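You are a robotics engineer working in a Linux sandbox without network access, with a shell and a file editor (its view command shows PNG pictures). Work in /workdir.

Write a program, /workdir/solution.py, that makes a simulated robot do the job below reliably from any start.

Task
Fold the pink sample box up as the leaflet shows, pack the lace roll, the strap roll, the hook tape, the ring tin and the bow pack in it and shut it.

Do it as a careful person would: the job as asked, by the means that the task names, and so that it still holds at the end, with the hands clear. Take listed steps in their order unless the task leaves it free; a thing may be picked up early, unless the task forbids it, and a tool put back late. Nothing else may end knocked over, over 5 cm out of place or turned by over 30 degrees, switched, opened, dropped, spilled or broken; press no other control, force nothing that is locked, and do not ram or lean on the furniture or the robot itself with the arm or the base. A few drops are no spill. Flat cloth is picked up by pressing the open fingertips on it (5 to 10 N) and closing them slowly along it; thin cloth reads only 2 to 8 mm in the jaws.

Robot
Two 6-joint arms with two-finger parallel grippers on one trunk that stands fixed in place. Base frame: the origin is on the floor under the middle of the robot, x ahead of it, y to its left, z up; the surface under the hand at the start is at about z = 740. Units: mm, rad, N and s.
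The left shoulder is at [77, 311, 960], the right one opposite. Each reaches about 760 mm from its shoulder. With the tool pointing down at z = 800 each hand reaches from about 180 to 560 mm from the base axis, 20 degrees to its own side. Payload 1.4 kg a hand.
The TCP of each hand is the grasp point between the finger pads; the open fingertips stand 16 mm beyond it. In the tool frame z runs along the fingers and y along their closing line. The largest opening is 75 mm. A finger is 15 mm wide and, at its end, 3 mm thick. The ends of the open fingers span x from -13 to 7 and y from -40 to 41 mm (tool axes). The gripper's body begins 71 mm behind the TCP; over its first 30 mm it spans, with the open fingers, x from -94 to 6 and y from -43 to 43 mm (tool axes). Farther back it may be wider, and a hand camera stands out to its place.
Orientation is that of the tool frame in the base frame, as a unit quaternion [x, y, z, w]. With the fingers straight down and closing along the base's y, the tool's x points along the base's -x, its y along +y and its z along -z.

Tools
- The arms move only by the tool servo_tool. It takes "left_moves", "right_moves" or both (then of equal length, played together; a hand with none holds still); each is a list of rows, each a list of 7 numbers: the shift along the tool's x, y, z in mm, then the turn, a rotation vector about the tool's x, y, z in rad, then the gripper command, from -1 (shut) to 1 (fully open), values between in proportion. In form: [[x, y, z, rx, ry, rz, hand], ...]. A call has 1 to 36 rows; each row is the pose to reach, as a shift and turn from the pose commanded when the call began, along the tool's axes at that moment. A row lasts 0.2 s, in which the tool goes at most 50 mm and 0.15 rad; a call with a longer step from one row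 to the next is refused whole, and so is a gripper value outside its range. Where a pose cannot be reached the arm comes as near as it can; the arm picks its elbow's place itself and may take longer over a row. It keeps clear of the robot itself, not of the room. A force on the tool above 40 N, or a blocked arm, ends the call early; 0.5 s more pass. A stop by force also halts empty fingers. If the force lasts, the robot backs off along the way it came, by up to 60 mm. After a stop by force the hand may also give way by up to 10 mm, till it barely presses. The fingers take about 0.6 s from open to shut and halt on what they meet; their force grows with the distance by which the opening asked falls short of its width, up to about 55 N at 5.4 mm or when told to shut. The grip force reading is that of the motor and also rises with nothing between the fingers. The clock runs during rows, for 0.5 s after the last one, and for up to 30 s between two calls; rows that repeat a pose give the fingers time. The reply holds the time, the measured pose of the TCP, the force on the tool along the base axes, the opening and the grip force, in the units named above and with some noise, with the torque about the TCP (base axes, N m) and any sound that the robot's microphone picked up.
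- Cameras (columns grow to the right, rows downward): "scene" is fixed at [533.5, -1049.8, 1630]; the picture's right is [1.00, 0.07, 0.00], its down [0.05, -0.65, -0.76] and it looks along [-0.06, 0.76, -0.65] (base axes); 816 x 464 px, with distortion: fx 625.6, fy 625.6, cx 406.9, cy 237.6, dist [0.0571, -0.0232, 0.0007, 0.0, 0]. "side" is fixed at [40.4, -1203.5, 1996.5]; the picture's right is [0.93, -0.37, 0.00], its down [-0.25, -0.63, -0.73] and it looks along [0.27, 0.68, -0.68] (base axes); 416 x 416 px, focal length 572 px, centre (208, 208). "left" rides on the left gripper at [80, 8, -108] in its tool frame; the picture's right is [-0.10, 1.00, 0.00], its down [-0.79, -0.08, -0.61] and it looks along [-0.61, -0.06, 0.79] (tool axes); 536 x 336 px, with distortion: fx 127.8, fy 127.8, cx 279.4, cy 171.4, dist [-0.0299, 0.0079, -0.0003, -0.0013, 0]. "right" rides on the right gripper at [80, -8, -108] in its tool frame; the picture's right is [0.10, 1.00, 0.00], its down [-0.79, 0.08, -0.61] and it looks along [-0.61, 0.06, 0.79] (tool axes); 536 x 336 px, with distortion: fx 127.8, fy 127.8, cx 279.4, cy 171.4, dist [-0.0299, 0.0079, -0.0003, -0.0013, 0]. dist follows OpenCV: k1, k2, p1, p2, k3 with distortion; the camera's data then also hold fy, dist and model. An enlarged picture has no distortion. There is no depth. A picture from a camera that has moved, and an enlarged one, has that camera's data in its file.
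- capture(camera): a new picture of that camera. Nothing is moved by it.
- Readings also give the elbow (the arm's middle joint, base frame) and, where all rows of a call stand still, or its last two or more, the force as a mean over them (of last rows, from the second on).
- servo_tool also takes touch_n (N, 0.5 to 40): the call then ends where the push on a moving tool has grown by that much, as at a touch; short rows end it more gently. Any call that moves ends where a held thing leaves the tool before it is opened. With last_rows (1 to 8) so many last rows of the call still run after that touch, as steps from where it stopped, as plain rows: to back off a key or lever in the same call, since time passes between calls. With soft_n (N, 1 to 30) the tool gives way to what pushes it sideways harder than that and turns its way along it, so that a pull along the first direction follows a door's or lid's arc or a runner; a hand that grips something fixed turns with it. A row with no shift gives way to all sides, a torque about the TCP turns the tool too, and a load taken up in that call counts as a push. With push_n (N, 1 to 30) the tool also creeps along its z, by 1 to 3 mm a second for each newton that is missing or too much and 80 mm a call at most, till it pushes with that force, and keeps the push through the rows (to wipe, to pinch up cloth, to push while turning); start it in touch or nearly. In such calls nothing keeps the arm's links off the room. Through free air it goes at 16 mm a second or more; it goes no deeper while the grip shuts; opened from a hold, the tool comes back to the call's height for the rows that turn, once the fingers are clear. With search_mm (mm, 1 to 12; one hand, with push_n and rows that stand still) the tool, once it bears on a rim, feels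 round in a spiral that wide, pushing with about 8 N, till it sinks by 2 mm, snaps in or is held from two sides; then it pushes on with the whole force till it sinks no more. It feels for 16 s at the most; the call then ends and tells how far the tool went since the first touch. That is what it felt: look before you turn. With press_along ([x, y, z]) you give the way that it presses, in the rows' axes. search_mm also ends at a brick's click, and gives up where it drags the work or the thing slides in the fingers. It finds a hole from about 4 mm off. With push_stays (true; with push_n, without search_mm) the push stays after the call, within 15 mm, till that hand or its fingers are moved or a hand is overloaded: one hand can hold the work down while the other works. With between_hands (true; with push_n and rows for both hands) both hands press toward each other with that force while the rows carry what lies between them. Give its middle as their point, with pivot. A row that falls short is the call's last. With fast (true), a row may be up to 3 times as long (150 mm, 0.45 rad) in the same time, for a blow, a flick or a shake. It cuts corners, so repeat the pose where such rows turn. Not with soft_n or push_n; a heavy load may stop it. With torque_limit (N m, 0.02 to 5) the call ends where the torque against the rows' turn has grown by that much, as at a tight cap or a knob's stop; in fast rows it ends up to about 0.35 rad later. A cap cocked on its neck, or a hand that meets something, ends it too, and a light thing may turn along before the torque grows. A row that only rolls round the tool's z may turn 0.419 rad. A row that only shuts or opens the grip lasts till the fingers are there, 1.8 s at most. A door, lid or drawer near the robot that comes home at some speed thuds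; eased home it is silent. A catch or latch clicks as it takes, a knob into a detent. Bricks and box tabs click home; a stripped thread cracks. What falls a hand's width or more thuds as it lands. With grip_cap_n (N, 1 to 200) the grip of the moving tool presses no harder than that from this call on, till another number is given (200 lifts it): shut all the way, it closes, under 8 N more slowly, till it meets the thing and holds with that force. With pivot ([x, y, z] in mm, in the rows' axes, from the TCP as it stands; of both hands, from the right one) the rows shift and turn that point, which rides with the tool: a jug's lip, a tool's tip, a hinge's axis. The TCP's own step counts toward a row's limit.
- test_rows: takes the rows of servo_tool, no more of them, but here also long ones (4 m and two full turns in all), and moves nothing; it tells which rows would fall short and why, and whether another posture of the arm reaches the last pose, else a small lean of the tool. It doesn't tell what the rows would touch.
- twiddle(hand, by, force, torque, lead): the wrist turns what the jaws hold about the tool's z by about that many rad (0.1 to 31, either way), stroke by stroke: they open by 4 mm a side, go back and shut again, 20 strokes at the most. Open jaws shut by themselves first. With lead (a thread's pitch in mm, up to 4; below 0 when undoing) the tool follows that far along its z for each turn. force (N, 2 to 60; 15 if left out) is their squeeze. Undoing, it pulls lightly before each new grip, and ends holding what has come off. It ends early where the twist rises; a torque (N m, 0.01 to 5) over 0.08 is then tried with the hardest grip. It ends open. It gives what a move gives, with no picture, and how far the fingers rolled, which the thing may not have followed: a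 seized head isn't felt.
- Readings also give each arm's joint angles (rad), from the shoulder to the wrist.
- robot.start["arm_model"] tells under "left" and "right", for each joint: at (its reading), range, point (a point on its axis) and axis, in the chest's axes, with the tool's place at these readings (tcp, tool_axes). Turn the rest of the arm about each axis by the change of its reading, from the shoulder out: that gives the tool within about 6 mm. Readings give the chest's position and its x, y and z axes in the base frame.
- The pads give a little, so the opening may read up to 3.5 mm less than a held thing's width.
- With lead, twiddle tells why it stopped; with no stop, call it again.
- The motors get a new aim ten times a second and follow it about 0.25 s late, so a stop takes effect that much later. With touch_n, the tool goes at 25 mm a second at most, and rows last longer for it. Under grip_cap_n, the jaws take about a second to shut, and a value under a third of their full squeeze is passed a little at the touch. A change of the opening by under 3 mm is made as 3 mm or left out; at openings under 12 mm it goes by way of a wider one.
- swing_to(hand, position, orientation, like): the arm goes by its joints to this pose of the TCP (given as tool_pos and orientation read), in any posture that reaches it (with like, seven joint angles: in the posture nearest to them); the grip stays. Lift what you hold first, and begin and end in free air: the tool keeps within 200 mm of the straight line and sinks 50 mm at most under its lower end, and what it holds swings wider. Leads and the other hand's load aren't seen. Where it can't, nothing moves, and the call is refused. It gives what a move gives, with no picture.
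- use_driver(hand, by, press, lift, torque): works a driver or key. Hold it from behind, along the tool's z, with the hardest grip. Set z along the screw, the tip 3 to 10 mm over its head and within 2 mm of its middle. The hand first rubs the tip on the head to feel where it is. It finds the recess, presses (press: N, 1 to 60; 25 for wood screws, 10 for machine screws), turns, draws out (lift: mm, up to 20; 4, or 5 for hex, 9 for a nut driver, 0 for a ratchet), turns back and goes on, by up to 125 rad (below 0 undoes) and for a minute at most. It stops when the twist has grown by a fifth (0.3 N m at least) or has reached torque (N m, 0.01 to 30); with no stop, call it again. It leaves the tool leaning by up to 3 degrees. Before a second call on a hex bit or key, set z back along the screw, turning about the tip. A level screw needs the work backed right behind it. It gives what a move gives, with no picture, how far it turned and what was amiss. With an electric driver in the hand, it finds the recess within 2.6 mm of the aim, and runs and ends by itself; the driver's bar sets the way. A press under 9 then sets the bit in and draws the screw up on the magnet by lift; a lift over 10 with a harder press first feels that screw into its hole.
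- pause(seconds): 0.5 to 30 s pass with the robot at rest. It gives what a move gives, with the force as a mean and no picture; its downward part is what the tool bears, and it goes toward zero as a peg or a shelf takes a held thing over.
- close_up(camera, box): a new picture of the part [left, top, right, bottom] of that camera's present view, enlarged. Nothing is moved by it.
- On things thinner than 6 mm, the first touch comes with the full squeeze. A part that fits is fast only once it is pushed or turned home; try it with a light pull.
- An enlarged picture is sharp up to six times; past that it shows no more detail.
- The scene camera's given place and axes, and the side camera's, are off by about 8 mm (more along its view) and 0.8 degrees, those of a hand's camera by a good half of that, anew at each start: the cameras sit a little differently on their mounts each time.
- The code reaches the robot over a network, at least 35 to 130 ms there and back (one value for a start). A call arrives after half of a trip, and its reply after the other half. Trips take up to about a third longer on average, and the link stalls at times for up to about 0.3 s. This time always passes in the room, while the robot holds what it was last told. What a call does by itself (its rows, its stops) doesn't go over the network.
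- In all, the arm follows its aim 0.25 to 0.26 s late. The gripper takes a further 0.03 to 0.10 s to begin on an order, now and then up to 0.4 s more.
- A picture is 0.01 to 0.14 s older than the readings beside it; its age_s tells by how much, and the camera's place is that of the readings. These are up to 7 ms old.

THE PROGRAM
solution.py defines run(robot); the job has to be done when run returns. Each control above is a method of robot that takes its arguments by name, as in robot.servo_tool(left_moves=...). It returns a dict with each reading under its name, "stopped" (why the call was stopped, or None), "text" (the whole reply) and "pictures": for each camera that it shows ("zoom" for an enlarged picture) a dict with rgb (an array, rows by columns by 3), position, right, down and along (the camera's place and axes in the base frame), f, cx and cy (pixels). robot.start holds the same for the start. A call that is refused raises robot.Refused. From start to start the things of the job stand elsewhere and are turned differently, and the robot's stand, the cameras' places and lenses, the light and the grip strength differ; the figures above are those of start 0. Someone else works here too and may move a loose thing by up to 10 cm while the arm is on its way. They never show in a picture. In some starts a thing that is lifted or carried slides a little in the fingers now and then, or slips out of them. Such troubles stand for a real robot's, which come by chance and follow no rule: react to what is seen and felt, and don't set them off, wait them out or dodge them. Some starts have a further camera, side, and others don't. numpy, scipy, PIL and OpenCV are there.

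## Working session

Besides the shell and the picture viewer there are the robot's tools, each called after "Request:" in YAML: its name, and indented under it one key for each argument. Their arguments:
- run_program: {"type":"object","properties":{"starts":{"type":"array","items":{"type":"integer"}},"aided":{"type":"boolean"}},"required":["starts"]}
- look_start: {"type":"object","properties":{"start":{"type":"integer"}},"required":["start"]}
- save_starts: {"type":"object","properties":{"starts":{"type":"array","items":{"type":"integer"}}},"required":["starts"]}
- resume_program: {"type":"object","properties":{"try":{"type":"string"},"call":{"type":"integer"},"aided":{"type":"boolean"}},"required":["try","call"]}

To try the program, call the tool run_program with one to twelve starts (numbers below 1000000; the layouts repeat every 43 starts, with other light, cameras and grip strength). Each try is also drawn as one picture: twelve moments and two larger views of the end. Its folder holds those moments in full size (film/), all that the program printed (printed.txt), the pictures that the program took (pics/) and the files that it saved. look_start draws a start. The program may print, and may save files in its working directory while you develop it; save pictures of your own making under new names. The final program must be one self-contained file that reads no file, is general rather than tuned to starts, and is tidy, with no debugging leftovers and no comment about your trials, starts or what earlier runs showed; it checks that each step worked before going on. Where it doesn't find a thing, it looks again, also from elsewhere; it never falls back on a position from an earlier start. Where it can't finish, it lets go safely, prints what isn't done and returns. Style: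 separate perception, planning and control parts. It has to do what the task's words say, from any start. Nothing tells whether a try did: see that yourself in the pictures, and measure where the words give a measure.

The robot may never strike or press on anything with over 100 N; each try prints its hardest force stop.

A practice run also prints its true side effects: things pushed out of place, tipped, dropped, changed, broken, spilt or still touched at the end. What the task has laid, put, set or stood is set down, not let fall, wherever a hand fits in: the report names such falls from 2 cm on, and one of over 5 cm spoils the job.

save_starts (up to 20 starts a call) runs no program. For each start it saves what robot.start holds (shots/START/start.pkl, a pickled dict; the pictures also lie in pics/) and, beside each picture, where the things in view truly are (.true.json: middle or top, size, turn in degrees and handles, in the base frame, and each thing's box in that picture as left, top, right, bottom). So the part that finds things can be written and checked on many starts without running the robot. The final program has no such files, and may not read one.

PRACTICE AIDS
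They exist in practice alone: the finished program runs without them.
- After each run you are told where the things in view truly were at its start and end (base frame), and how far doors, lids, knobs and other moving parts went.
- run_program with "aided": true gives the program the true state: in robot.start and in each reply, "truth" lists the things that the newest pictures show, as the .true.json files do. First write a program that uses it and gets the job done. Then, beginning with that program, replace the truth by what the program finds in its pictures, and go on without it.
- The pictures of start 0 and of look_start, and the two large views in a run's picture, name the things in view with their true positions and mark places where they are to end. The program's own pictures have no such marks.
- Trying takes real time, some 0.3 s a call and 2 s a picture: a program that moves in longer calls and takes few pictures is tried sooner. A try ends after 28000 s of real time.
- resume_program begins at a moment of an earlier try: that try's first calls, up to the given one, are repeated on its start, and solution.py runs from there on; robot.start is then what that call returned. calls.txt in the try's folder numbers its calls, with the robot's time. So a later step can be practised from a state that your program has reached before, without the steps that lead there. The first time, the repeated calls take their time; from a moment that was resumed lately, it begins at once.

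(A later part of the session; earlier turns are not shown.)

Request:
run_program:
  starts: [2,8,15,16,17,18,19]
  aided: true

```text
start 2: the program ran to its end; ended at 2043 s after 1008 calls; force stops 0; side effects: none; picture: runs/096_start2/film.png
truly, at the start (base frame, mm): pink sample box middle [387.0, -8.0, 741.0], turned 43.0 degrees; lace roll middle [476.0, 331.0, 752.0], turned 38.0 degrees; pink sample box inside top [386.0, -7.0, 743.0], turned 43.0 degrees; strap roll middle [269.0, 362.0, 749.0], turned 61.0 degrees; hook tape middle [451.0, -411.0, 754.0], turned 102.0 degrees; ring tin middle [478.0, -262.0, 750.0], turned -73.0 degrees; bow pack middle [353.0, -288.0, 751.0], turned -63.0 degrees; pink sample box back wall middle [316.0, 68.0, 741.0], turned to -0.0 degrees (shut 90.0, open 0.0); pink sample box lid middle [249.0, 141.0, 741.0], turned to -0.0 degrees (shut 90.0, open 0.0); pink sample box right back ear middle [407.0, 152.0, 741.0], turned to 0.0 degrees (shut 90.0, open 0.0); pink sample box right lid wing middle [331.0, 221.0, 741.0], turned to 0.0 degrees (shut 90.0, open 0.0); pink sample box left back ear middle [225.0, -16.0, 741.0], turned to 0.0 degrees (shut 90.0, open 0.0); pink sample box left lid wing middle [163.0, 66.0, 741.0], turned to 0.0 degrees (shut 90.0, open 0.0); pink sample box lid flap middle [184.0, 211.0, 741.0], turned to 0.0 degrees (shut 90.0, open 0.0); pink sample box right side middle [478.0, 76.0, 741.0], turned to 0.0 degrees (shut 90.0, open 0.0); pink sample box left side middle [296.0, -92.0, 741.0], turned to 0.0 degrees (shut 90.0, open 0.0)
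truly, at the end (base frame, mm): pink sample box middle [387.0, -143.0, 742.0], turned -10.0 degrees; lace roll middle [461.0, 472.0, 752.0], turned 37.0 degrees; pink sample box inside top [388.0, -141.0, 743.0], turned -10.0 degrees; strap roll middle [269.0, 362.0, 749.0], turned 61.0 degrees; hook tape middle [451.0, -411.0, 754.0], turned 102.0 degrees; ring tin middle [355.0, -429.0, 750.0], turned -174.0 degrees; bow pack middle [266.0, -395.0, 751.0], turned 44.0 degrees; pink sample box left back ear middle [325.0, -50.0, 766.0], turned to 85.9 degrees (shut 90.0, open 0.0); pink sample box left side middle [286.0, -125.0, 764.0], turned to 85.8 degrees (shut 90.0, open 0.0); pink sample box back wall middle [406.0, -40.0, 742.0], turned to -0.0 degrees (shut 90.0, open 0.0); pink sample box left lid wing middle [311.0, 80.0, 742.0], turned to 0.2 degrees (shut 90.0, open 0.0); pink sample box lid middle [423.0, 58.0, 741.0], turned to 0.0 degrees (shut 90.0, open 0.0); pink sample box right back ear middle [477.0, -77.0, 765.0], turned to 85.9 degrees (shut 90.0, open 0.0); pink sample box left front ear middle [300.0, -209.0, 766.0], turned to 84.1 degrees (shut 90.0, open 0.0); pink sample box inner wall middle [372.0, -230.0, 789.0], turned to 80.8 degrees (shut 90.0, open 0.0); pink sample box right side middle [488.0, -160.0, 764.0], turned to 87.9 degrees (shut 90.0, open 0.0)
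truly, parts that move: pink sample box back wall turns from 90 (shut) to 0 (open) degrees: -0 at the start, -1.7 to 0.4 on the way, -0 at the end; pink sample box lid turns from 90 (shut) to 0 (open) degrees: -0 at the start, -0.1 to 0.3 on the way, 0 at the end; pink sample box right back ear turns from 90 (shut) to 0 (open) degrees: 0 at the start, -31.1 to 153.1 on the way, 85.9 at the end; pink sample box right lid wing turns from 90 (shut) to 0 (open) degrees: 0 at the start, 0 to 0.5 on the way, 0.5 at the end; pink sample box left back ear turns from 90 (shut) to 0 (open) degrees: 0 at the start, -22.8 to 152.9 on the way, 85.9 at the end; pink sample box left lid wing turns from 90 (shut) to 0 (open) degrees: 0 at the start, 0 to 0.2 on the way, 0.2 at the end; pink sample box lid flap turns from 90 (shut) to 0 (open) degrees: 0 at the start, 0 to 1.4 on the way, 1.4 at the end; pink sample box right side turns from 90 (shut) to 0 (open) degrees: 0 at the start, 0 to 149.2 on the way, 87.9 at the end
locking the front wall: the inner wall has not gone home; trying again
locking the front wall: the wall has got away; trying again
locking the front wall: the box is not as expected; trying again
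1008/2042s FAILED locking the front wall Trouble('it does not stay as it should')

start 8: the program ran to its end; ended at 2046 s after 1135 calls; force stops 0; side effects: none; picture: runs/096_start8/film.png
truly, at the start (base frame, mm): pink sample box middle [437.0, 170.0, 741.0], turned 17.0 degrees; lace roll middle [688.0, 434.0, 752.0], turned 0.0 degrees; pink sample box inside top [436.0, 172.0, 743.0], turned 17.0 degrees; strap roll middle [524.0, 506.0, 749.0], turned -83.0 degrees; hook tape middle [338.0, -212.0, 754.0], turned -118.0 degrees; ring tin middle [365.0, -137.0, 750.0], turned -81.0 degrees; bow pack middle [412.0, -317.0, 751.0], turned -5.0 degrees; pink sample box left back ear middle [288.0, 232.0, 741.0], turned to 0.0 degrees (shut 90.0, open 0.0); pink sample box left side middle [318.0, 133.0, 741.0], turned to 0.0 degrees (shut 90.0, open 0.0); pink sample box back wall middle [406.0, 270.0, 741.0], turned to -0.0 degrees (shut 90.0, open 0.0); pink sample box left front ear middle [350.0, 31.0, 741.0], turned to -0.0 degrees (shut 90.0, open 0.0); pink sample box left lid wing middle [266.0, 333.0, 741.0], turned to 0.0 degrees (shut 90.0, open 0.0); pink sample box lid middle [376.0, 364.0, 741.0], turned to -0.0 degrees (shut 90.0, open 0.0); pink sample box front wall middle [468.0, 71.0, 741.0], turned to -0.0 degrees (shut 90.0, open 0.0); pink sample box right back ear middle [524.0, 306.0, 741.0], turned to 0.0 degrees (shut 90.0, open 0.0); pink sample box wall top middle [476.0, 46.0, 741.0], turned to -0.0 degrees (shut 90.0, open 0.0)
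truly, at the end (base frame, mm): pink sample box middle [476.0, -46.0, 741.0], turned 9.0 degrees; lace roll middle [540.0, -74.0, 755.0], turned -70.0 degrees; pink sample box inside top [476.0, -44.0, 743.0], turned 9.0 degrees; strap roll middle [419.0, -21.0, 752.0], turned 6.0 degrees; hook tape middle [524.0, -2.0, 757.0], turned -28.0 degrees; ring tin middle [474.0, -44.0, 753.0], turned -31.0 degrees; bow pack middle [427.0, -87.0, 754.0], turned 9.0 degrees; pink sample box left front ear middle [417.0, -135.0, 764.0], turned to 89.6 degrees (shut 90.0, open 0.0); pink sample box wall top middle [489.0, -124.0, 787.0], turned to 82.1 degrees (shut 90.0, open 0.0); pink sample box front wall middle [490.0, -127.0, 764.0], turned to 89.4 degrees (shut 90.0, open 0.0); pink sample box left side middle [376.0, -63.0, 764.0], turned to 89.6 degrees (shut 90.0, open 0.0); pink sample box inner wall middle [489.0, -120.0, 765.0], turned to 96.9 degrees (shut 90.0, open 0.0); pink sample box left lid wing middle [380.0, -58.0, 766.0], turned to 89.0 degrees (shut 90.0, open 0.0); pink sample box lid flap middle [488.0, -116.0, 762.0], turned to 85.5 degrees (shut 90.0, open 0.0)
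truly, parts that move: pink sample box left back ear turns from 90 (shut) to 0 (open) degrees: 0 at the start, -12.7 to 153.3 on the way, 90.7 at the end; pink sample box left side turns from 90 (shut) to 0 (open) degrees: 0 at the start, 0 to 141.9 on the way, 89.6 at the end; pink sample box back wall turns from 90 (shut) to 0 (open) degrees: -0 at the start, -0.7 to 90.6 on the way, 88.2 at the end; pink sample box left front ear turns from 90 (shut) to 0 (open) degrees: -0 at the start, -12.4 to 142.6 on the way, 89.6 at the end; pink sample box left lid wing turns from 90 (shut) to 0 (open) degrees: 0 at the start, 0 to 159.5 on the way, 89 at the end; pink sample box lid turns from 90 (shut) to 0 (open) degrees: -0 at the start, -0.8 to 94.3 on the way, 94.3 at the end; pink sample box front wall turns from 90 (shut) to 0 (open) degrees: -0 at the start, -2.1 to 91.4 on the way, 89.4 at the end; pink sample box right back ear turns from 90 (shut) to 0 (open) degrees: 0 at the start, -22.7 to 153.6 on the way, 90 at the end
bending up the right side: a move fell short: stopped in row 9 (left hand): the arm was blocked (hand on something outside); the commanded pose is now the measured one; trying again
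1135/2046s FINISHED

start 15: the program ran to its end; ended at 2164 s after 1237 calls; force stops 1, the hardest at 40 N; side effects: none; picture: runs/096_start15/film.png
truly, at the start (base frame, mm): pink sample box middle [421.0, 40.0, 741.0], turned -163.0 degrees; lace roll middle [508.0, 377.0, 752.0], turned 165.0 degrees; pink sample box inside top [421.0, 39.0, 743.0], turned -163.0 degrees; strap roll middle [418.0, 334.0, 749.0], turned 27.0 degrees; hook tape middle [356.0, -398.0, 754.0], turned 81.0 degrees; ring tin middle [588.0, -338.0, 750.0], turned 121.0 degrees; bow pack middle [283.0, -284.0, 751.0], turned 109.0 degrees; pink sample box right front ear middle [271.0, 107.0, 741.0], turned to -0.0 degrees (shut 90.0, open 0.0); pink sample box front wall middle [390.0, 140.0, 741.0], turned to -0.0 degrees (shut 90.0, open 0.0); pink sample box right side middle [302.0, 5.0, 741.0], turned to 0.0 degrees (shut 90.0, open 0.0); pink sample box wall top middle [383.0, 165.0, 741.0], turned to -0.0 degrees (shut 90.0, open 0.0); pink sample box inner wall middle [376.0, 189.0, 741.0], turned to 0.0 degrees (shut 90.0, open 0.0); pink sample box right back ear middle [332.0, -95.0, 741.0], turned to 0.0 degrees (shut 90.0, open 0.0); pink sample box right lid wing middle [371.0, -190.0, 741.0], turned to 0.0 degrees (shut 90.0, open 0.0); pink sample box back wall middle [451.0, -59.0, 741.0], turned to -0.0 degrees (shut 90.0, open 0.0); pink sample box left front ear middle [508.0, 178.0, 741.0], turned to -0.0 degrees (shut 90.0, open 0.0)
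truly, at the end (base frame, mm): pink sample box middle [381.0, -11.0, 741.0], turned -155.0 degrees; lace roll middle [415.0, 36.0, 755.0], turned 10.0 degrees; pink sample box inside top [382.0, -12.0, 743.0], turned -155.0 degrees; strap roll middle [316.0, -2.0, 752.0], turned 110.0 degrees; hook tape middle [443.0, -20.0, 757.0], turned -55.0 degrees; ring tin middle [379.0, -11.0, 753.0], turned -155.0 degrees; bow pack middle [343.0, -63.0, 754.0], turned -156.0 degrees; pink sample box right back ear middle [344.0, -114.0, 764.0], turned to 89.4 degrees (shut 90.0, open 0.0); pink sample box wall top middle [348.0, 61.0, 787.0], turned to 81.2 degrees (shut 90.0, open 0.0); pink sample box right lid wing middle [295.0, -56.0, 767.0], turned to 89.3 degrees (shut 90.0, open 0.0); pink sample box right side middle [289.0, -53.0, 764.0], turned to 89.5 degrees (shut 90.0, open 0.0); pink sample box back wall middle [415.0, -86.0, 764.0], turned to 87.3 degrees (shut 90.0, open 0.0); pink sample box left front ear middle [415.0, 91.0, 764.0], turned to 89.6 degrees (shut 90.0, open 0.0); pink sample box front wall middle [347.0, 64.0, 764.0], turned to 89.4 degrees (shut 90.0, open 0.0); pink sample box inner wall middle [350.0, 57.0, 765.0], turned to 97.8 degrees (shut 90.0, open 0.0); pink sample box lid flap middle [352.0, 53.0, 763.0], turned to 85.1 degrees (shut 90.0, open 0.0)
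truly, parts that move: pink sample box right front ear turns from 90 (shut) to 0 (open) degrees: -0 at the start, -19.5 to 143.3 on the way, 89.6 at the end; pink sample box front wall turns from 90 (shut) to 0 (open) degrees: -0 at the start, -0.1 to 91.4 on the way, 89.4 at the end; pink sample box right side turns from 90 (shut) to 0 (open) degrees: 0 at the start, 0 to 144.9 on the way, 89.5 at the end; pink sample box wall top turns from 90 (shut) to 0 (open) degrees: -0 at the start, -0 to 97.8 on the way, 81.2 at the end; pink sample box inner wall turns from 90 (shut) to 0 (open) degrees: 0 at the start, -0.1 to 109.7 on the way, 97.8 at the end; pink sample box right back ear turns from 90 (shut) to 0 (open) degrees: 0 at the start, -19.9 to 153.4 on the way, 89.4 at the end; pink sample box right lid wing turns from 90 (shut) to 0 (open) degrees: 0 at the start, 0 to 158 on the way, 89.3 at the end; pink sample box back wall turns from 90 (shut) to 0 (open) degrees: -0 at the start, -3.8 to 90.6 on the way, 87.3 at the end
shutting the lid: a move fell short: out of reach; trying again
shutting the lid: a move fell short: out of reach; trying again
shutting the lid: a move fell short: stopped in row 3 (left hand): the force on the tool passed its limit at 40 N (the readings are from after the stop); the commanded pose is now the measured one; trying again
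shutting the lid: a move fell short: out of reach; trying again
shutting the lid: a move fell short: out of reach; trying again
1237/2163s FINISHED

start 16: the program ran to its end; ended at 2778 s after 1462 calls; force stops 1, the hardest at 40 N; side effects: none; picture: runs/096_start16/film.png
truly, at the start (base frame, mm): pink sample box middle [442.0, 109.0, 741.0], turned -173.0 degrees; lace roll middle [413.0, 350.0, 752.0], turned 75.0 degrees; pink sample box inside top [442.0, 108.0, 743.0], turned -173.0 degrees; strap roll middle [689.0, 398.0, 749.0], turned -109.0 degrees; hook tape middle [462.0, -288.0, 754.0], turned -115.0 degrees; ring tin middle [564.0, -313.0, 750.0], turned 148.0 degrees; bow pack middle [320.0, -401.0, 751.0], turned -11.0 degrees; pink sample box inner wall middle [422.0, 264.0, 741.0], turned to 0.0 degrees (shut 90.0, open 0.0); pink sample box wall top middle [426.0, 238.0, 741.0], turned to -0.0 degrees (shut 90.0, open 0.0); pink sample box right front ear middle [306.0, 199.0, 741.0], turned to -0.0 degrees (shut 90.0, open 0.0); pink sample box front wall middle [429.0, 213.0, 741.0], turned to -0.0 degrees (shut 90.0, open 0.0); pink sample box left front ear middle [552.0, 231.0, 741.0], turned to -0.0 degrees (shut 90.0, open 0.0); moulded cup middle [592.0, 846.0, 1000.0], turned 180.0 degrees; pink sample box lid flap middle [480.0, -186.0, 741.0], turned to 0.0 degrees (shut 90.0, open 0.0); pink sample box right lid wing middle [355.0, -110.0, 741.0], turned to 0.0 degrees (shut 90.0, open 0.0)
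truly, at the end (base frame, mm): pink sample box middle [417.0, 135.0, 741.0], turned -160.0 degrees; lace roll middle [347.0, 145.0, 755.0], turned 137.0 degrees; pink sample box inside top [417.0, 134.0, 743.0], turned -160.0 degrees; strap roll middle [454.0, 184.0, 752.0], turned -23.0 degrees; hook tape middle [484.0, 126.0, 757.0], turned -156.0 degrees; ring tin middle [413.0, 134.0, 753.0], turned -93.0 degrees; bow pack middle [377.0, 80.0, 754.0], turned -160.0 degrees; pink sample box wall top middle [390.0, 209.0, 787.0], turned to 79.9 degrees (shut 90.0, open 0.0); pink sample box lid flap middle [467.0, -5.0, 928.0], turned to 77.8 degrees (shut 90.0, open 0.0); pink sample box inner wall middle [392.0, 206.0, 766.0], turned to 99.0 degrees (shut 90.0, open 0.0); pink sample box right lid wing middle [363.0, -15.0, 855.0], turned to 75.6 degrees (shut 90.0, open 0.0); pink sample box right front ear middle [321.0, 184.0, 765.0], turned to 89.9 degrees (shut 90.0, open 0.0); pink sample box front wall middle [389.0, 212.0, 764.0], turned to 89.5 degrees (shut 90.0, open 0.0); pink sample box right side middle [321.0, 101.0, 764.0], turned to 88.6 degrees (shut 90.0, open 0.0); pink sample box lid middle [463.0, 5.0, 847.0], turned to 22.1 degrees (shut 90.0, open 0.0); pink sample box right back ear middle [371.0, 35.0, 765.0], turned to 87.3 degrees (shut 90.0, open 0.0)
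truly, parts that move: pink sample box inner wall turns from 90 (shut) to 0 (open) degrees: 0 at the start, -0.5 to 110.5 on the way, 99 at the end; pink sample box wall top turns from 90 (shut) to 0 (open) degrees: -0 at the start, -0.1 to 97.6 on the way, 79.9 at the end; pink sample box right front ear turns from 90 (shut) to 0 (open) degrees: -0 at the start, -8 to 139.4 on the way, 89.9 at the end; pink sample box front wall turns from 90 (shut) to 0 (open) degrees: -0 at the start, -0.7 to 90.6 on the way, 89.5 at the end; pink sample box left front ear turns from 90 (shut) to 0 (open) degrees: -0 at the start, -27.1 to 142.8 on the way, 89.9 at the end; pink sample box lid flap turns from 90 (shut) to 0 (open) degrees: 0 at the start, 0 to 130.3 on the way, 77.8 at the end; pink sample box right lid wing turns from 90 (shut) to 0 (open) degrees: 0 at the start, 0 to 154.7 on the way, 75.6 at the end; pink sample box right side turns from 90 (shut) to 0 (open) degrees: 0 at the start, 0 to 138.3 on the way, 88.6 at the end
creasing the right side: a move fell short: stopped in row 7 (left hand): the force on the tool passed its limit at 40 N (the readings are from after the stop); the commanded pose is now the measured one; trying again
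shutting the lid: the lid has not come over; trying again
shutting the lid: the lid has not come over; trying again
1462/2778s FAILED shutting the lid Trouble('it does not stay as it should')

start 17: the program ran to its end; ended at 2506 s after 1446 calls; force stops 2, the hardest at 40 N; side effects: none; picture: runs/096_start17/film.png
truly, at the start (base frame, mm): pink sample box middle [408.0, 158.0, 741.0], turned 177.0 degrees; lace roll middle [629.0, 360.0, 752.0], turned -60.0 degrees; pink sample box inside top [408.0, 156.0, 743.0], turned 177.0 degrees; strap roll middle [377.0, 477.0, 749.0], turned -143.0 degrees; hook tape middle [545.0, -200.0, 754.0], turned -122.0 degrees; ring tin middle [629.0, -325.0, 750.0], turned -92.0 degrees; bow pack middle [449.0, -276.0, 751.0], turned -6.0 degrees; pink sample box right front ear middle [290.0, 272.0, 741.0], turned to -0.0 degrees (shut 90.0, open 0.0); pink sample box right side middle [284.0, 165.0, 741.0], turned to 0.0 degrees (shut 90.0, open 0.0); pink sample box front wall middle [414.0, 262.0, 741.0], turned to -0.0 degrees (shut 90.0, open 0.0); pink sample box wall top middle [415.0, 288.0, 741.0], turned to -0.0 degrees (shut 90.0, open 0.0); pink sample box inner wall middle [417.0, 313.0, 741.0], turned to 0.0 degrees (shut 90.0, open 0.0); pink sample box right back ear middle [278.0, 61.0, 741.0], turned to 0.0 degrees (shut 90.0, open 0.0); pink sample box back wall middle [402.0, 54.0, 741.0], turned to -0.0 degrees (shut 90.0, open 0.0); pink sample box left front ear middle [538.0, 257.0, 741.0], turned to -0.0 degrees (shut 90.0, open 0.0); pink sample box left side middle [532.0, 151.0, 741.0], turned to 0.0 degrees (shut 90.0, open 0.0)
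truly, at the end (base frame, mm): pink sample box middle [489.0, 84.0, 741.0], turned 169.0 degrees; lace roll middle [444.0, 123.0, 755.0], turned -51.0 degrees; pink sample box inside top [489.0, 83.0, 743.0], turned 169.0 degrees; strap roll middle [549.0, 101.0, 752.0], turned -74.0 degrees; hook tape middle [530.0, 34.0, 757.0], turned -51.0 degrees; ring tin middle [492.0, 87.0, 753.0], turned -65.0 degrees; bow pack middle [431.0, 57.0, 754.0], turned -9.0 degrees; pink sample box right front ear middle [433.0, 176.0, 764.0], turned to 89.6 degrees (shut 90.0, open 0.0); pink sample box right side middle [390.0, 104.0, 764.0], turned to 90.1 degrees (shut 90.0, open 0.0); pink sample box wall top middle [504.0, 161.0, 787.0], turned to 87.4 degrees (shut 90.0, open 0.0); pink sample box right lid wing middle [392.0, 99.0, 766.0], turned to 87.7 degrees (shut 90.0, open 0.0); pink sample box front wall middle [505.0, 165.0, 764.0], turned to 89.3 degrees (shut 90.0, open 0.0); pink sample box inner wall middle [504.0, 158.0, 765.0], turned to 91.7 degrees (shut 90.0, open 0.0); pink sample box lid flap middle [503.0, 153.0, 762.0], turned to 84.9 degrees (shut 90.0, open 0.0)
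truly, parts that move: pink sample box right front ear turns from 90 (shut) to 0 (open) degrees: -0 at the start, -15.9 to 142.7 on the way, 89.6 at the end; pink sample box right side turns from 90 (shut) to 0 (open) degrees: 0 at the start, 0 to 141.7 on the way, 90.1 at the end; pink sample box front wall turns from 90 (shut) to 0 (open) degrees: -0 at the start, -0.5 to 91.6 on the way, 89.3 at the end; pink sample box wall top turns from 90 (shut) to 0 (open) degrees: -0 at the start, -0 to 98.2 on the way, 87.4 at the end; pink sample box inner wall turns from 90 (shut) to 0 (open) degrees: 0 at the start, 0 to 107.6 on the way, 91.7 at the end; pink sample box right back ear turns from 90 (shut) to 0 (open) degrees: 0 at the start, -15.9 to 147.2 on the way, 89.4 at the end; pink sample box back wall turns from 90 (shut) to 0 (open) degrees: -0 at the start, -1.2 to 90.6 on the way, 87.6 at the end; pink sample box left front ear turns from 90 (shut) to 0 (open) degrees: -0 at the start, -16.1 to 143 on the way, 89.6 at the end
bending up the left side: a move fell short: stopped in row 14 (left hand): the arm was blocked (hand on something outside); the commanded pose is now the measured one; trying again
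bending up the left side: a move fell short: stopped in row 9 (left hand): the arm was blocked (hand on something outside); the commanded pose is now the measured one; trying again
bending up the right side: a move fell short: stopped in row 13 (left hand): the force on the tool passed its limit at 40 N (the readings are from after the stop); the commanded pose is now the measured one; trying again
creasing the right side: a move fell short: stopped in row 4 (left hand): the force on the tool passed its limit at 40 N (the readings are from after the stop); the commanded pose is now the measured one; trying again
bending up the left lid wing: a move fell short: stopped in row 14 (right hand): the arm was blocked (hand on something outside); the commanded pose is now the measured one; trying again
packing the hook tape: the fingers have missed the hook tape; trying again
shutting the lid: the flap does not go in; trying again
1446/2505s FINISHED

start 18: the program ran to its end; ended at 1884 s after 1047 calls; force stops 0; side effects: none; picture: runs/096_start18/film.png
truly, at the start (base frame, mm): pink sample box middle [401.0, 8.0, 741.0], turned 171.0 degrees; lace roll middle [486.0, 274.0, 752.0], turned 172.0 degrees; pink sample box inside top [401.0, 6.0, 743.0], turned 171.0 degrees; strap roll middle [411.0, 455.0, 749.0], turned 52.0 degrees; hook tape middle [359.0, -376.0, 754.0], turned -87.0 degrees; ring tin middle [571.0, -268.0, 750.0], turned 17.0 degrees; bow pack middle [438.0, -396.0, 751.0], turned 68.0 degrees; pink sample box lid middle [370.0, -193.0, 741.0], turned to 0.0 degrees (shut 90.0, open 0.0); pink sample box right front ear middle [295.0, 132.0, 741.0], turned to -0.0 degrees (shut 90.0, open 0.0); pink sample box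 right side middle [279.0, 27.0, 741.0], turned to 0.0 degrees (shut 90.0, open 0.0); pink sample box right lid wing middle [257.0, -179.0, 741.0], turned to 0.0 degrees (shut 90.0, open 0.0); pink sample box front wall middle [417.0, 111.0, 741.0], turned to -0.0 degrees (shut 90.0, open 0.0); pink sample box back wall middle [385.0, -95.0, 741.0], turned to -0.0 degrees (shut 90.0, open 0.0); pink sample box lid flap middle [355.0, -287.0, 741.0], turned to 0.0 degrees (shut 90.0, open 0.0); pink sample box wall top middle [421.0, 136.0, 741.0], turned to -0.0 degrees (shut 90.0, open 0.0); pink sample box inner wall middle [425.0, 161.0, 741.0], turned to 0.0 degrees (shut 90.0, open 0.0)
truly, at the end (base frame, mm): pink sample box middle [474.0, 42.0, 741.0], turned 170.0 degrees; lace roll middle [423.0, 85.0, 755.0], turned 178.0 degrees; pink sample box inside top [473.0, 40.0, 743.0], turned 170.0 degrees; strap roll middle [536.0, 65.0, 752.0], turned 142.0 degrees; hook tape middle [524.0, -2.0, 757.0], turned 4.0 degrees; ring tin middle [485.0, 29.0, 753.0], turned -53.0 degrees; bow pack middle [416.0, 18.0, 754.0], turned 170.0 degrees; pink sample box right front ear middle [415.0, 132.0, 764.0], turned to 89.6 degrees (shut 90.0, open 0.0); pink sample box wall top middle [487.0, 120.0, 787.0], turned to 88.5 degrees (shut 90.0, open 0.0); pink sample box front wall middle [488.0, 123.0, 764.0], turned to 89.3 degrees (shut 90.0, open 0.0); pink sample box right side middle [374.0, 59.0, 764.0], turned to 90.3 degrees (shut 90.0, open 0.0); pink sample box inner wall middle [486.0, 116.0, 765.0], turned to 90.6 degrees (shut 90.0, open 0.0); pink sample box right lid wing middle [377.0, 54.0, 766.0], turned to 89.5 degrees (shut 90.0, open 0.0); pink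 sample box lid flap middle [486.0, 111.0, 763.0], turned to 84.9 degrees (shut 90.0, open 0.0)
truly, parts that move: pink sample box lid turns from 90 (shut) to 0 (open) degrees: 0 at the start, -0.8 to 94.8 on the way, 94.8 at the end; pink sample box right front ear turns from 90 (shut) to 0 (open) degrees: -0 at the start, -42.9 to 139 on the way, 89.6 at the end; pink sample box right side turns from 90 (shut) to 0 (open) degrees: 0 at the start, 0 to 152.7 on the way, 90.3 at the end; pink sample box right lid wing turns from 90 (shut) to 0 (open) degrees: 0 at the start, 0 to 157.7 on the way, 89.5 at the end; pink sample box front wall turns from 90 (shut) to 0 (open) degrees: -0 at the start, -0.8 to 91.4 on the way, 89.3 at the end; pink sample box back wall turns from 90 (shut) to 0 (open) degrees: -0 at the start, -1.5 to 90.6 on the way, 87.3 at the end; pink sample box lid flap turns from 90 (shut) to 0 (open) degrees: 0 at the start, 0 to 127.8 on the way, 84.9 at the end; pink sample box wall top turns from 90 (shut) to 0 (open) degrees: -0 at the start, -0 to 97.9 on the way, 88.5 at the end
packing the lace roll: the lace roll is not where it should be; trying again
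1047/1883s FINISHED

start 19: the program ran to its end; ended at 3166 s after 1754 calls; force stops 1, the hardest at 40 N; side effects: none; picture: runs/096_start19/film.png
truly, at the start (base frame, mm): pink sample box middle [508.0, 129.0, 741.0], turned 149.0 degrees; lace roll middle [399.0, 373.0, 752.0], turned -15.0 degrees; pink sample box inside top [507.0, 128.0, 743.0], turned 149.0 degrees; strap roll middle [662.0, 398.0, 749.0], turned -39.0 degrees; hook tape middle [527.0, -234.0, 754.0], turned 137.0 degrees; ring tin middle [364.0, -251.0, 750.0], turned 129.0 degrees; bow pack middle [646.0, -250.0, 751.0], turned -60.0 degrees; pink sample box right side middle [402.0, 193.0, 741.0], turned to 0.0 degrees (shut 90.0, open 0.0); pink sample box right back ear middle [349.0, 104.0, 741.0], turned to 0.0 degrees (shut 90.0, open 0.0); pink sample box right front ear middle [457.0, 284.0, 741.0], turned to -0.0 degrees (shut 90.0, open 0.0); pink sample box right lid wing middle [305.0, 11.0, 741.0], turned to 0.0 degrees (shut 90.0, open 0.0); pink sample box back wall middle [455.0, 39.0, 741.0], turned to -0.0 degrees (shut 90.0, open 0.0); pink sample box front wall middle [562.0, 219.0, 741.0], turned to -0.0 degrees (shut 90.0, open 0.0); pink sample box wall top middle [575.0, 241.0, 741.0], turned to -0.0 degrees (shut 90.0, open 0.0); pink sample box lid middle [404.0, -46.0, 741.0], turned to 0.0 degrees (shut 90.0, open 0.0); pink sample box inner wall middle [588.0, 263.0, 741.0], turned to 0.0 degrees (shut 90.0, open 0.0)
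truly, at the end (base frame, mm): pink sample box middle [431.0, 182.0, 741.0], turned 178.0 degrees; lace roll middle [377.0, 211.0, 755.0], turned 25.0 degrees; pink sample box inside top [431.0, 180.0, 743.0], turned 178.0 degrees; strap roll middle [491.0, 206.0, 752.0], turned 38.0 degrees; hook tape middle [489.0, 134.0, 757.0], turned 34.0 degrees; ring tin middle [437.0, 145.0, 753.0], turned -152.0 degrees; bow pack middle [375.0, 137.0, 754.0], turned -2.0 degrees; pink sample box wall top middle [434.0, 260.0, 786.0], turned to 90.7 degrees (shut 90.0, open 0.0); pink sample box inner wall middle [434.0, 256.0, 764.0], turned to 88.4 degrees (shut 90.0, open 0.0); pink sample box front wall middle [434.0, 264.0, 764.0], turned to 89.4 degrees (shut 90.0, open 0.0); pink sample box right front ear middle [361.0, 263.0, 764.0], turned to 89.6 degrees (shut 90.0, open 0.0); pink sample box left front ear middle [507.0, 258.0, 764.0], turned to 89.6 degrees (shut 90.0, open 0.0); pink sample box right side middle [329.0, 185.0, 764.0], turned to 89.2 degrees (shut 90.0, open 0.0); pink sample box lid flap middle [426.0, 33.0, 928.0], turned to 77.4 degrees (shut 90.0, open 0.0); pink sample box left side middle [532.0, 178.0, 764.0], turned to 90.2 degrees (shut 90.0, open 0.0); pink sample box lid middle [426.0, 44.0, 847.0], turned to 22.5 degrees (shut 90.0, open 0.0)
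truly, parts that move: pink sample box right side turns from 90 (shut) to 0 (open) degrees: 0 at the start, 0 to 145.5 on the way, 89.2 at the end; pink sample box right back ear turns from 90 (shut) to 0 (open) degrees: 0 at the start, -21.1 to 152.8 on the way, 86.9 at the end; pink sample box right front ear turns from 90 (shut) to 0 (open) degrees: -0 at the start, -20.8 to 142.9 on the way, 89.6 at the end; pink sample box right lid wing turns from 90 (shut) to 0 (open) degrees: 0 at the start, 0 to 154 on the way, 75.6 at the end; pink sample box back wall turns from 90 (shut) to 0 (open) degrees: -0 at the start, -1.2 to 91.3 on the way, 46.9 at the end; pink sample box front wall turns from 90 (shut) to 0 (open) degrees: -0 at the start, -1.5 to 91.2 on the way, 89.4 at the end; pink sample box wall top turns from 90 (shut) to 0 (open) degrees: -0 at the start, -0 to 97.5 on the way, 90.7 at the end; pink sample box lid turns from 90 (shut) to 0 (open) degrees: 0 at the start, -0.7 to 44 on the way, 22.5 at the end
bending up the right side: a move fell short: stopped in row 17 (left hand): the force on the tool passed its limit at 40 N (the readings are from after the stop); the commanded pose is now the measured one; trying again
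folding in the right back ear: a move fell short: out of reach; trying again
packing the bow pack: the box has been moved; trying again
1754/3165s FAILED shutting the lid Trouble('it does not stay as it should')
```

```bash
cd /workdir; ls n w | head -100; wc -l n/*
```

```text
n:
a_geom.py
b_model.py
c_see.py
d_control.py
e_moves.py
e_plan.py
f_skills.py
g_job.py

w:
a.png
base.py
blank.png
build.sh
cal0.pkl
cam.py
cam0.py
col.py
draw.py
e1.py
e10.py
e11.py
e12.py
e2.py
e3.py
e4.py
e5.py
e6.py
e7.py
e75.py
e76.py
e77.py
e78.py
e79.py
e8.py
e80.py
e81.py
e82.py
e83.py
e84.py
e85.py
e9.py
ed.py
fit0.py
from_lock.py
hist.py
last.sh
leaf.png
lg.py
m.png
m2.png
maps.py
maps2.py
mk.py
mock.py
mock16.txt
mock8.txt
mocks
mocks.sh
mont.py
n_78
n_82
n_86
n_96
n_before78
n_before_job
o1.py
o1.txt
o2.py
o2.txt
o3.py
o4.py
o5.py
o6.py
o7.py
o8.py
o9.py
ov.py
peeps.py
practice.py
prim.py
q1.py
q2.py
q3.py
ref.npy
rooms.json
rp.py
sh.py
snap.py
sol_058.py
src_054
t1.py
t2.py
t3.py
t4.py
t5.py
t6.py
t7.py
t8.py
   121 n/a_geom.py
   277 n/b_model.py
   663 n/c_see.py
   217 n/d_control.py
   462 n/e_moves.py
   321 n/e_plan.py
   470 n/f_skills.py
   310 n/g_job.py
  2841 total
```

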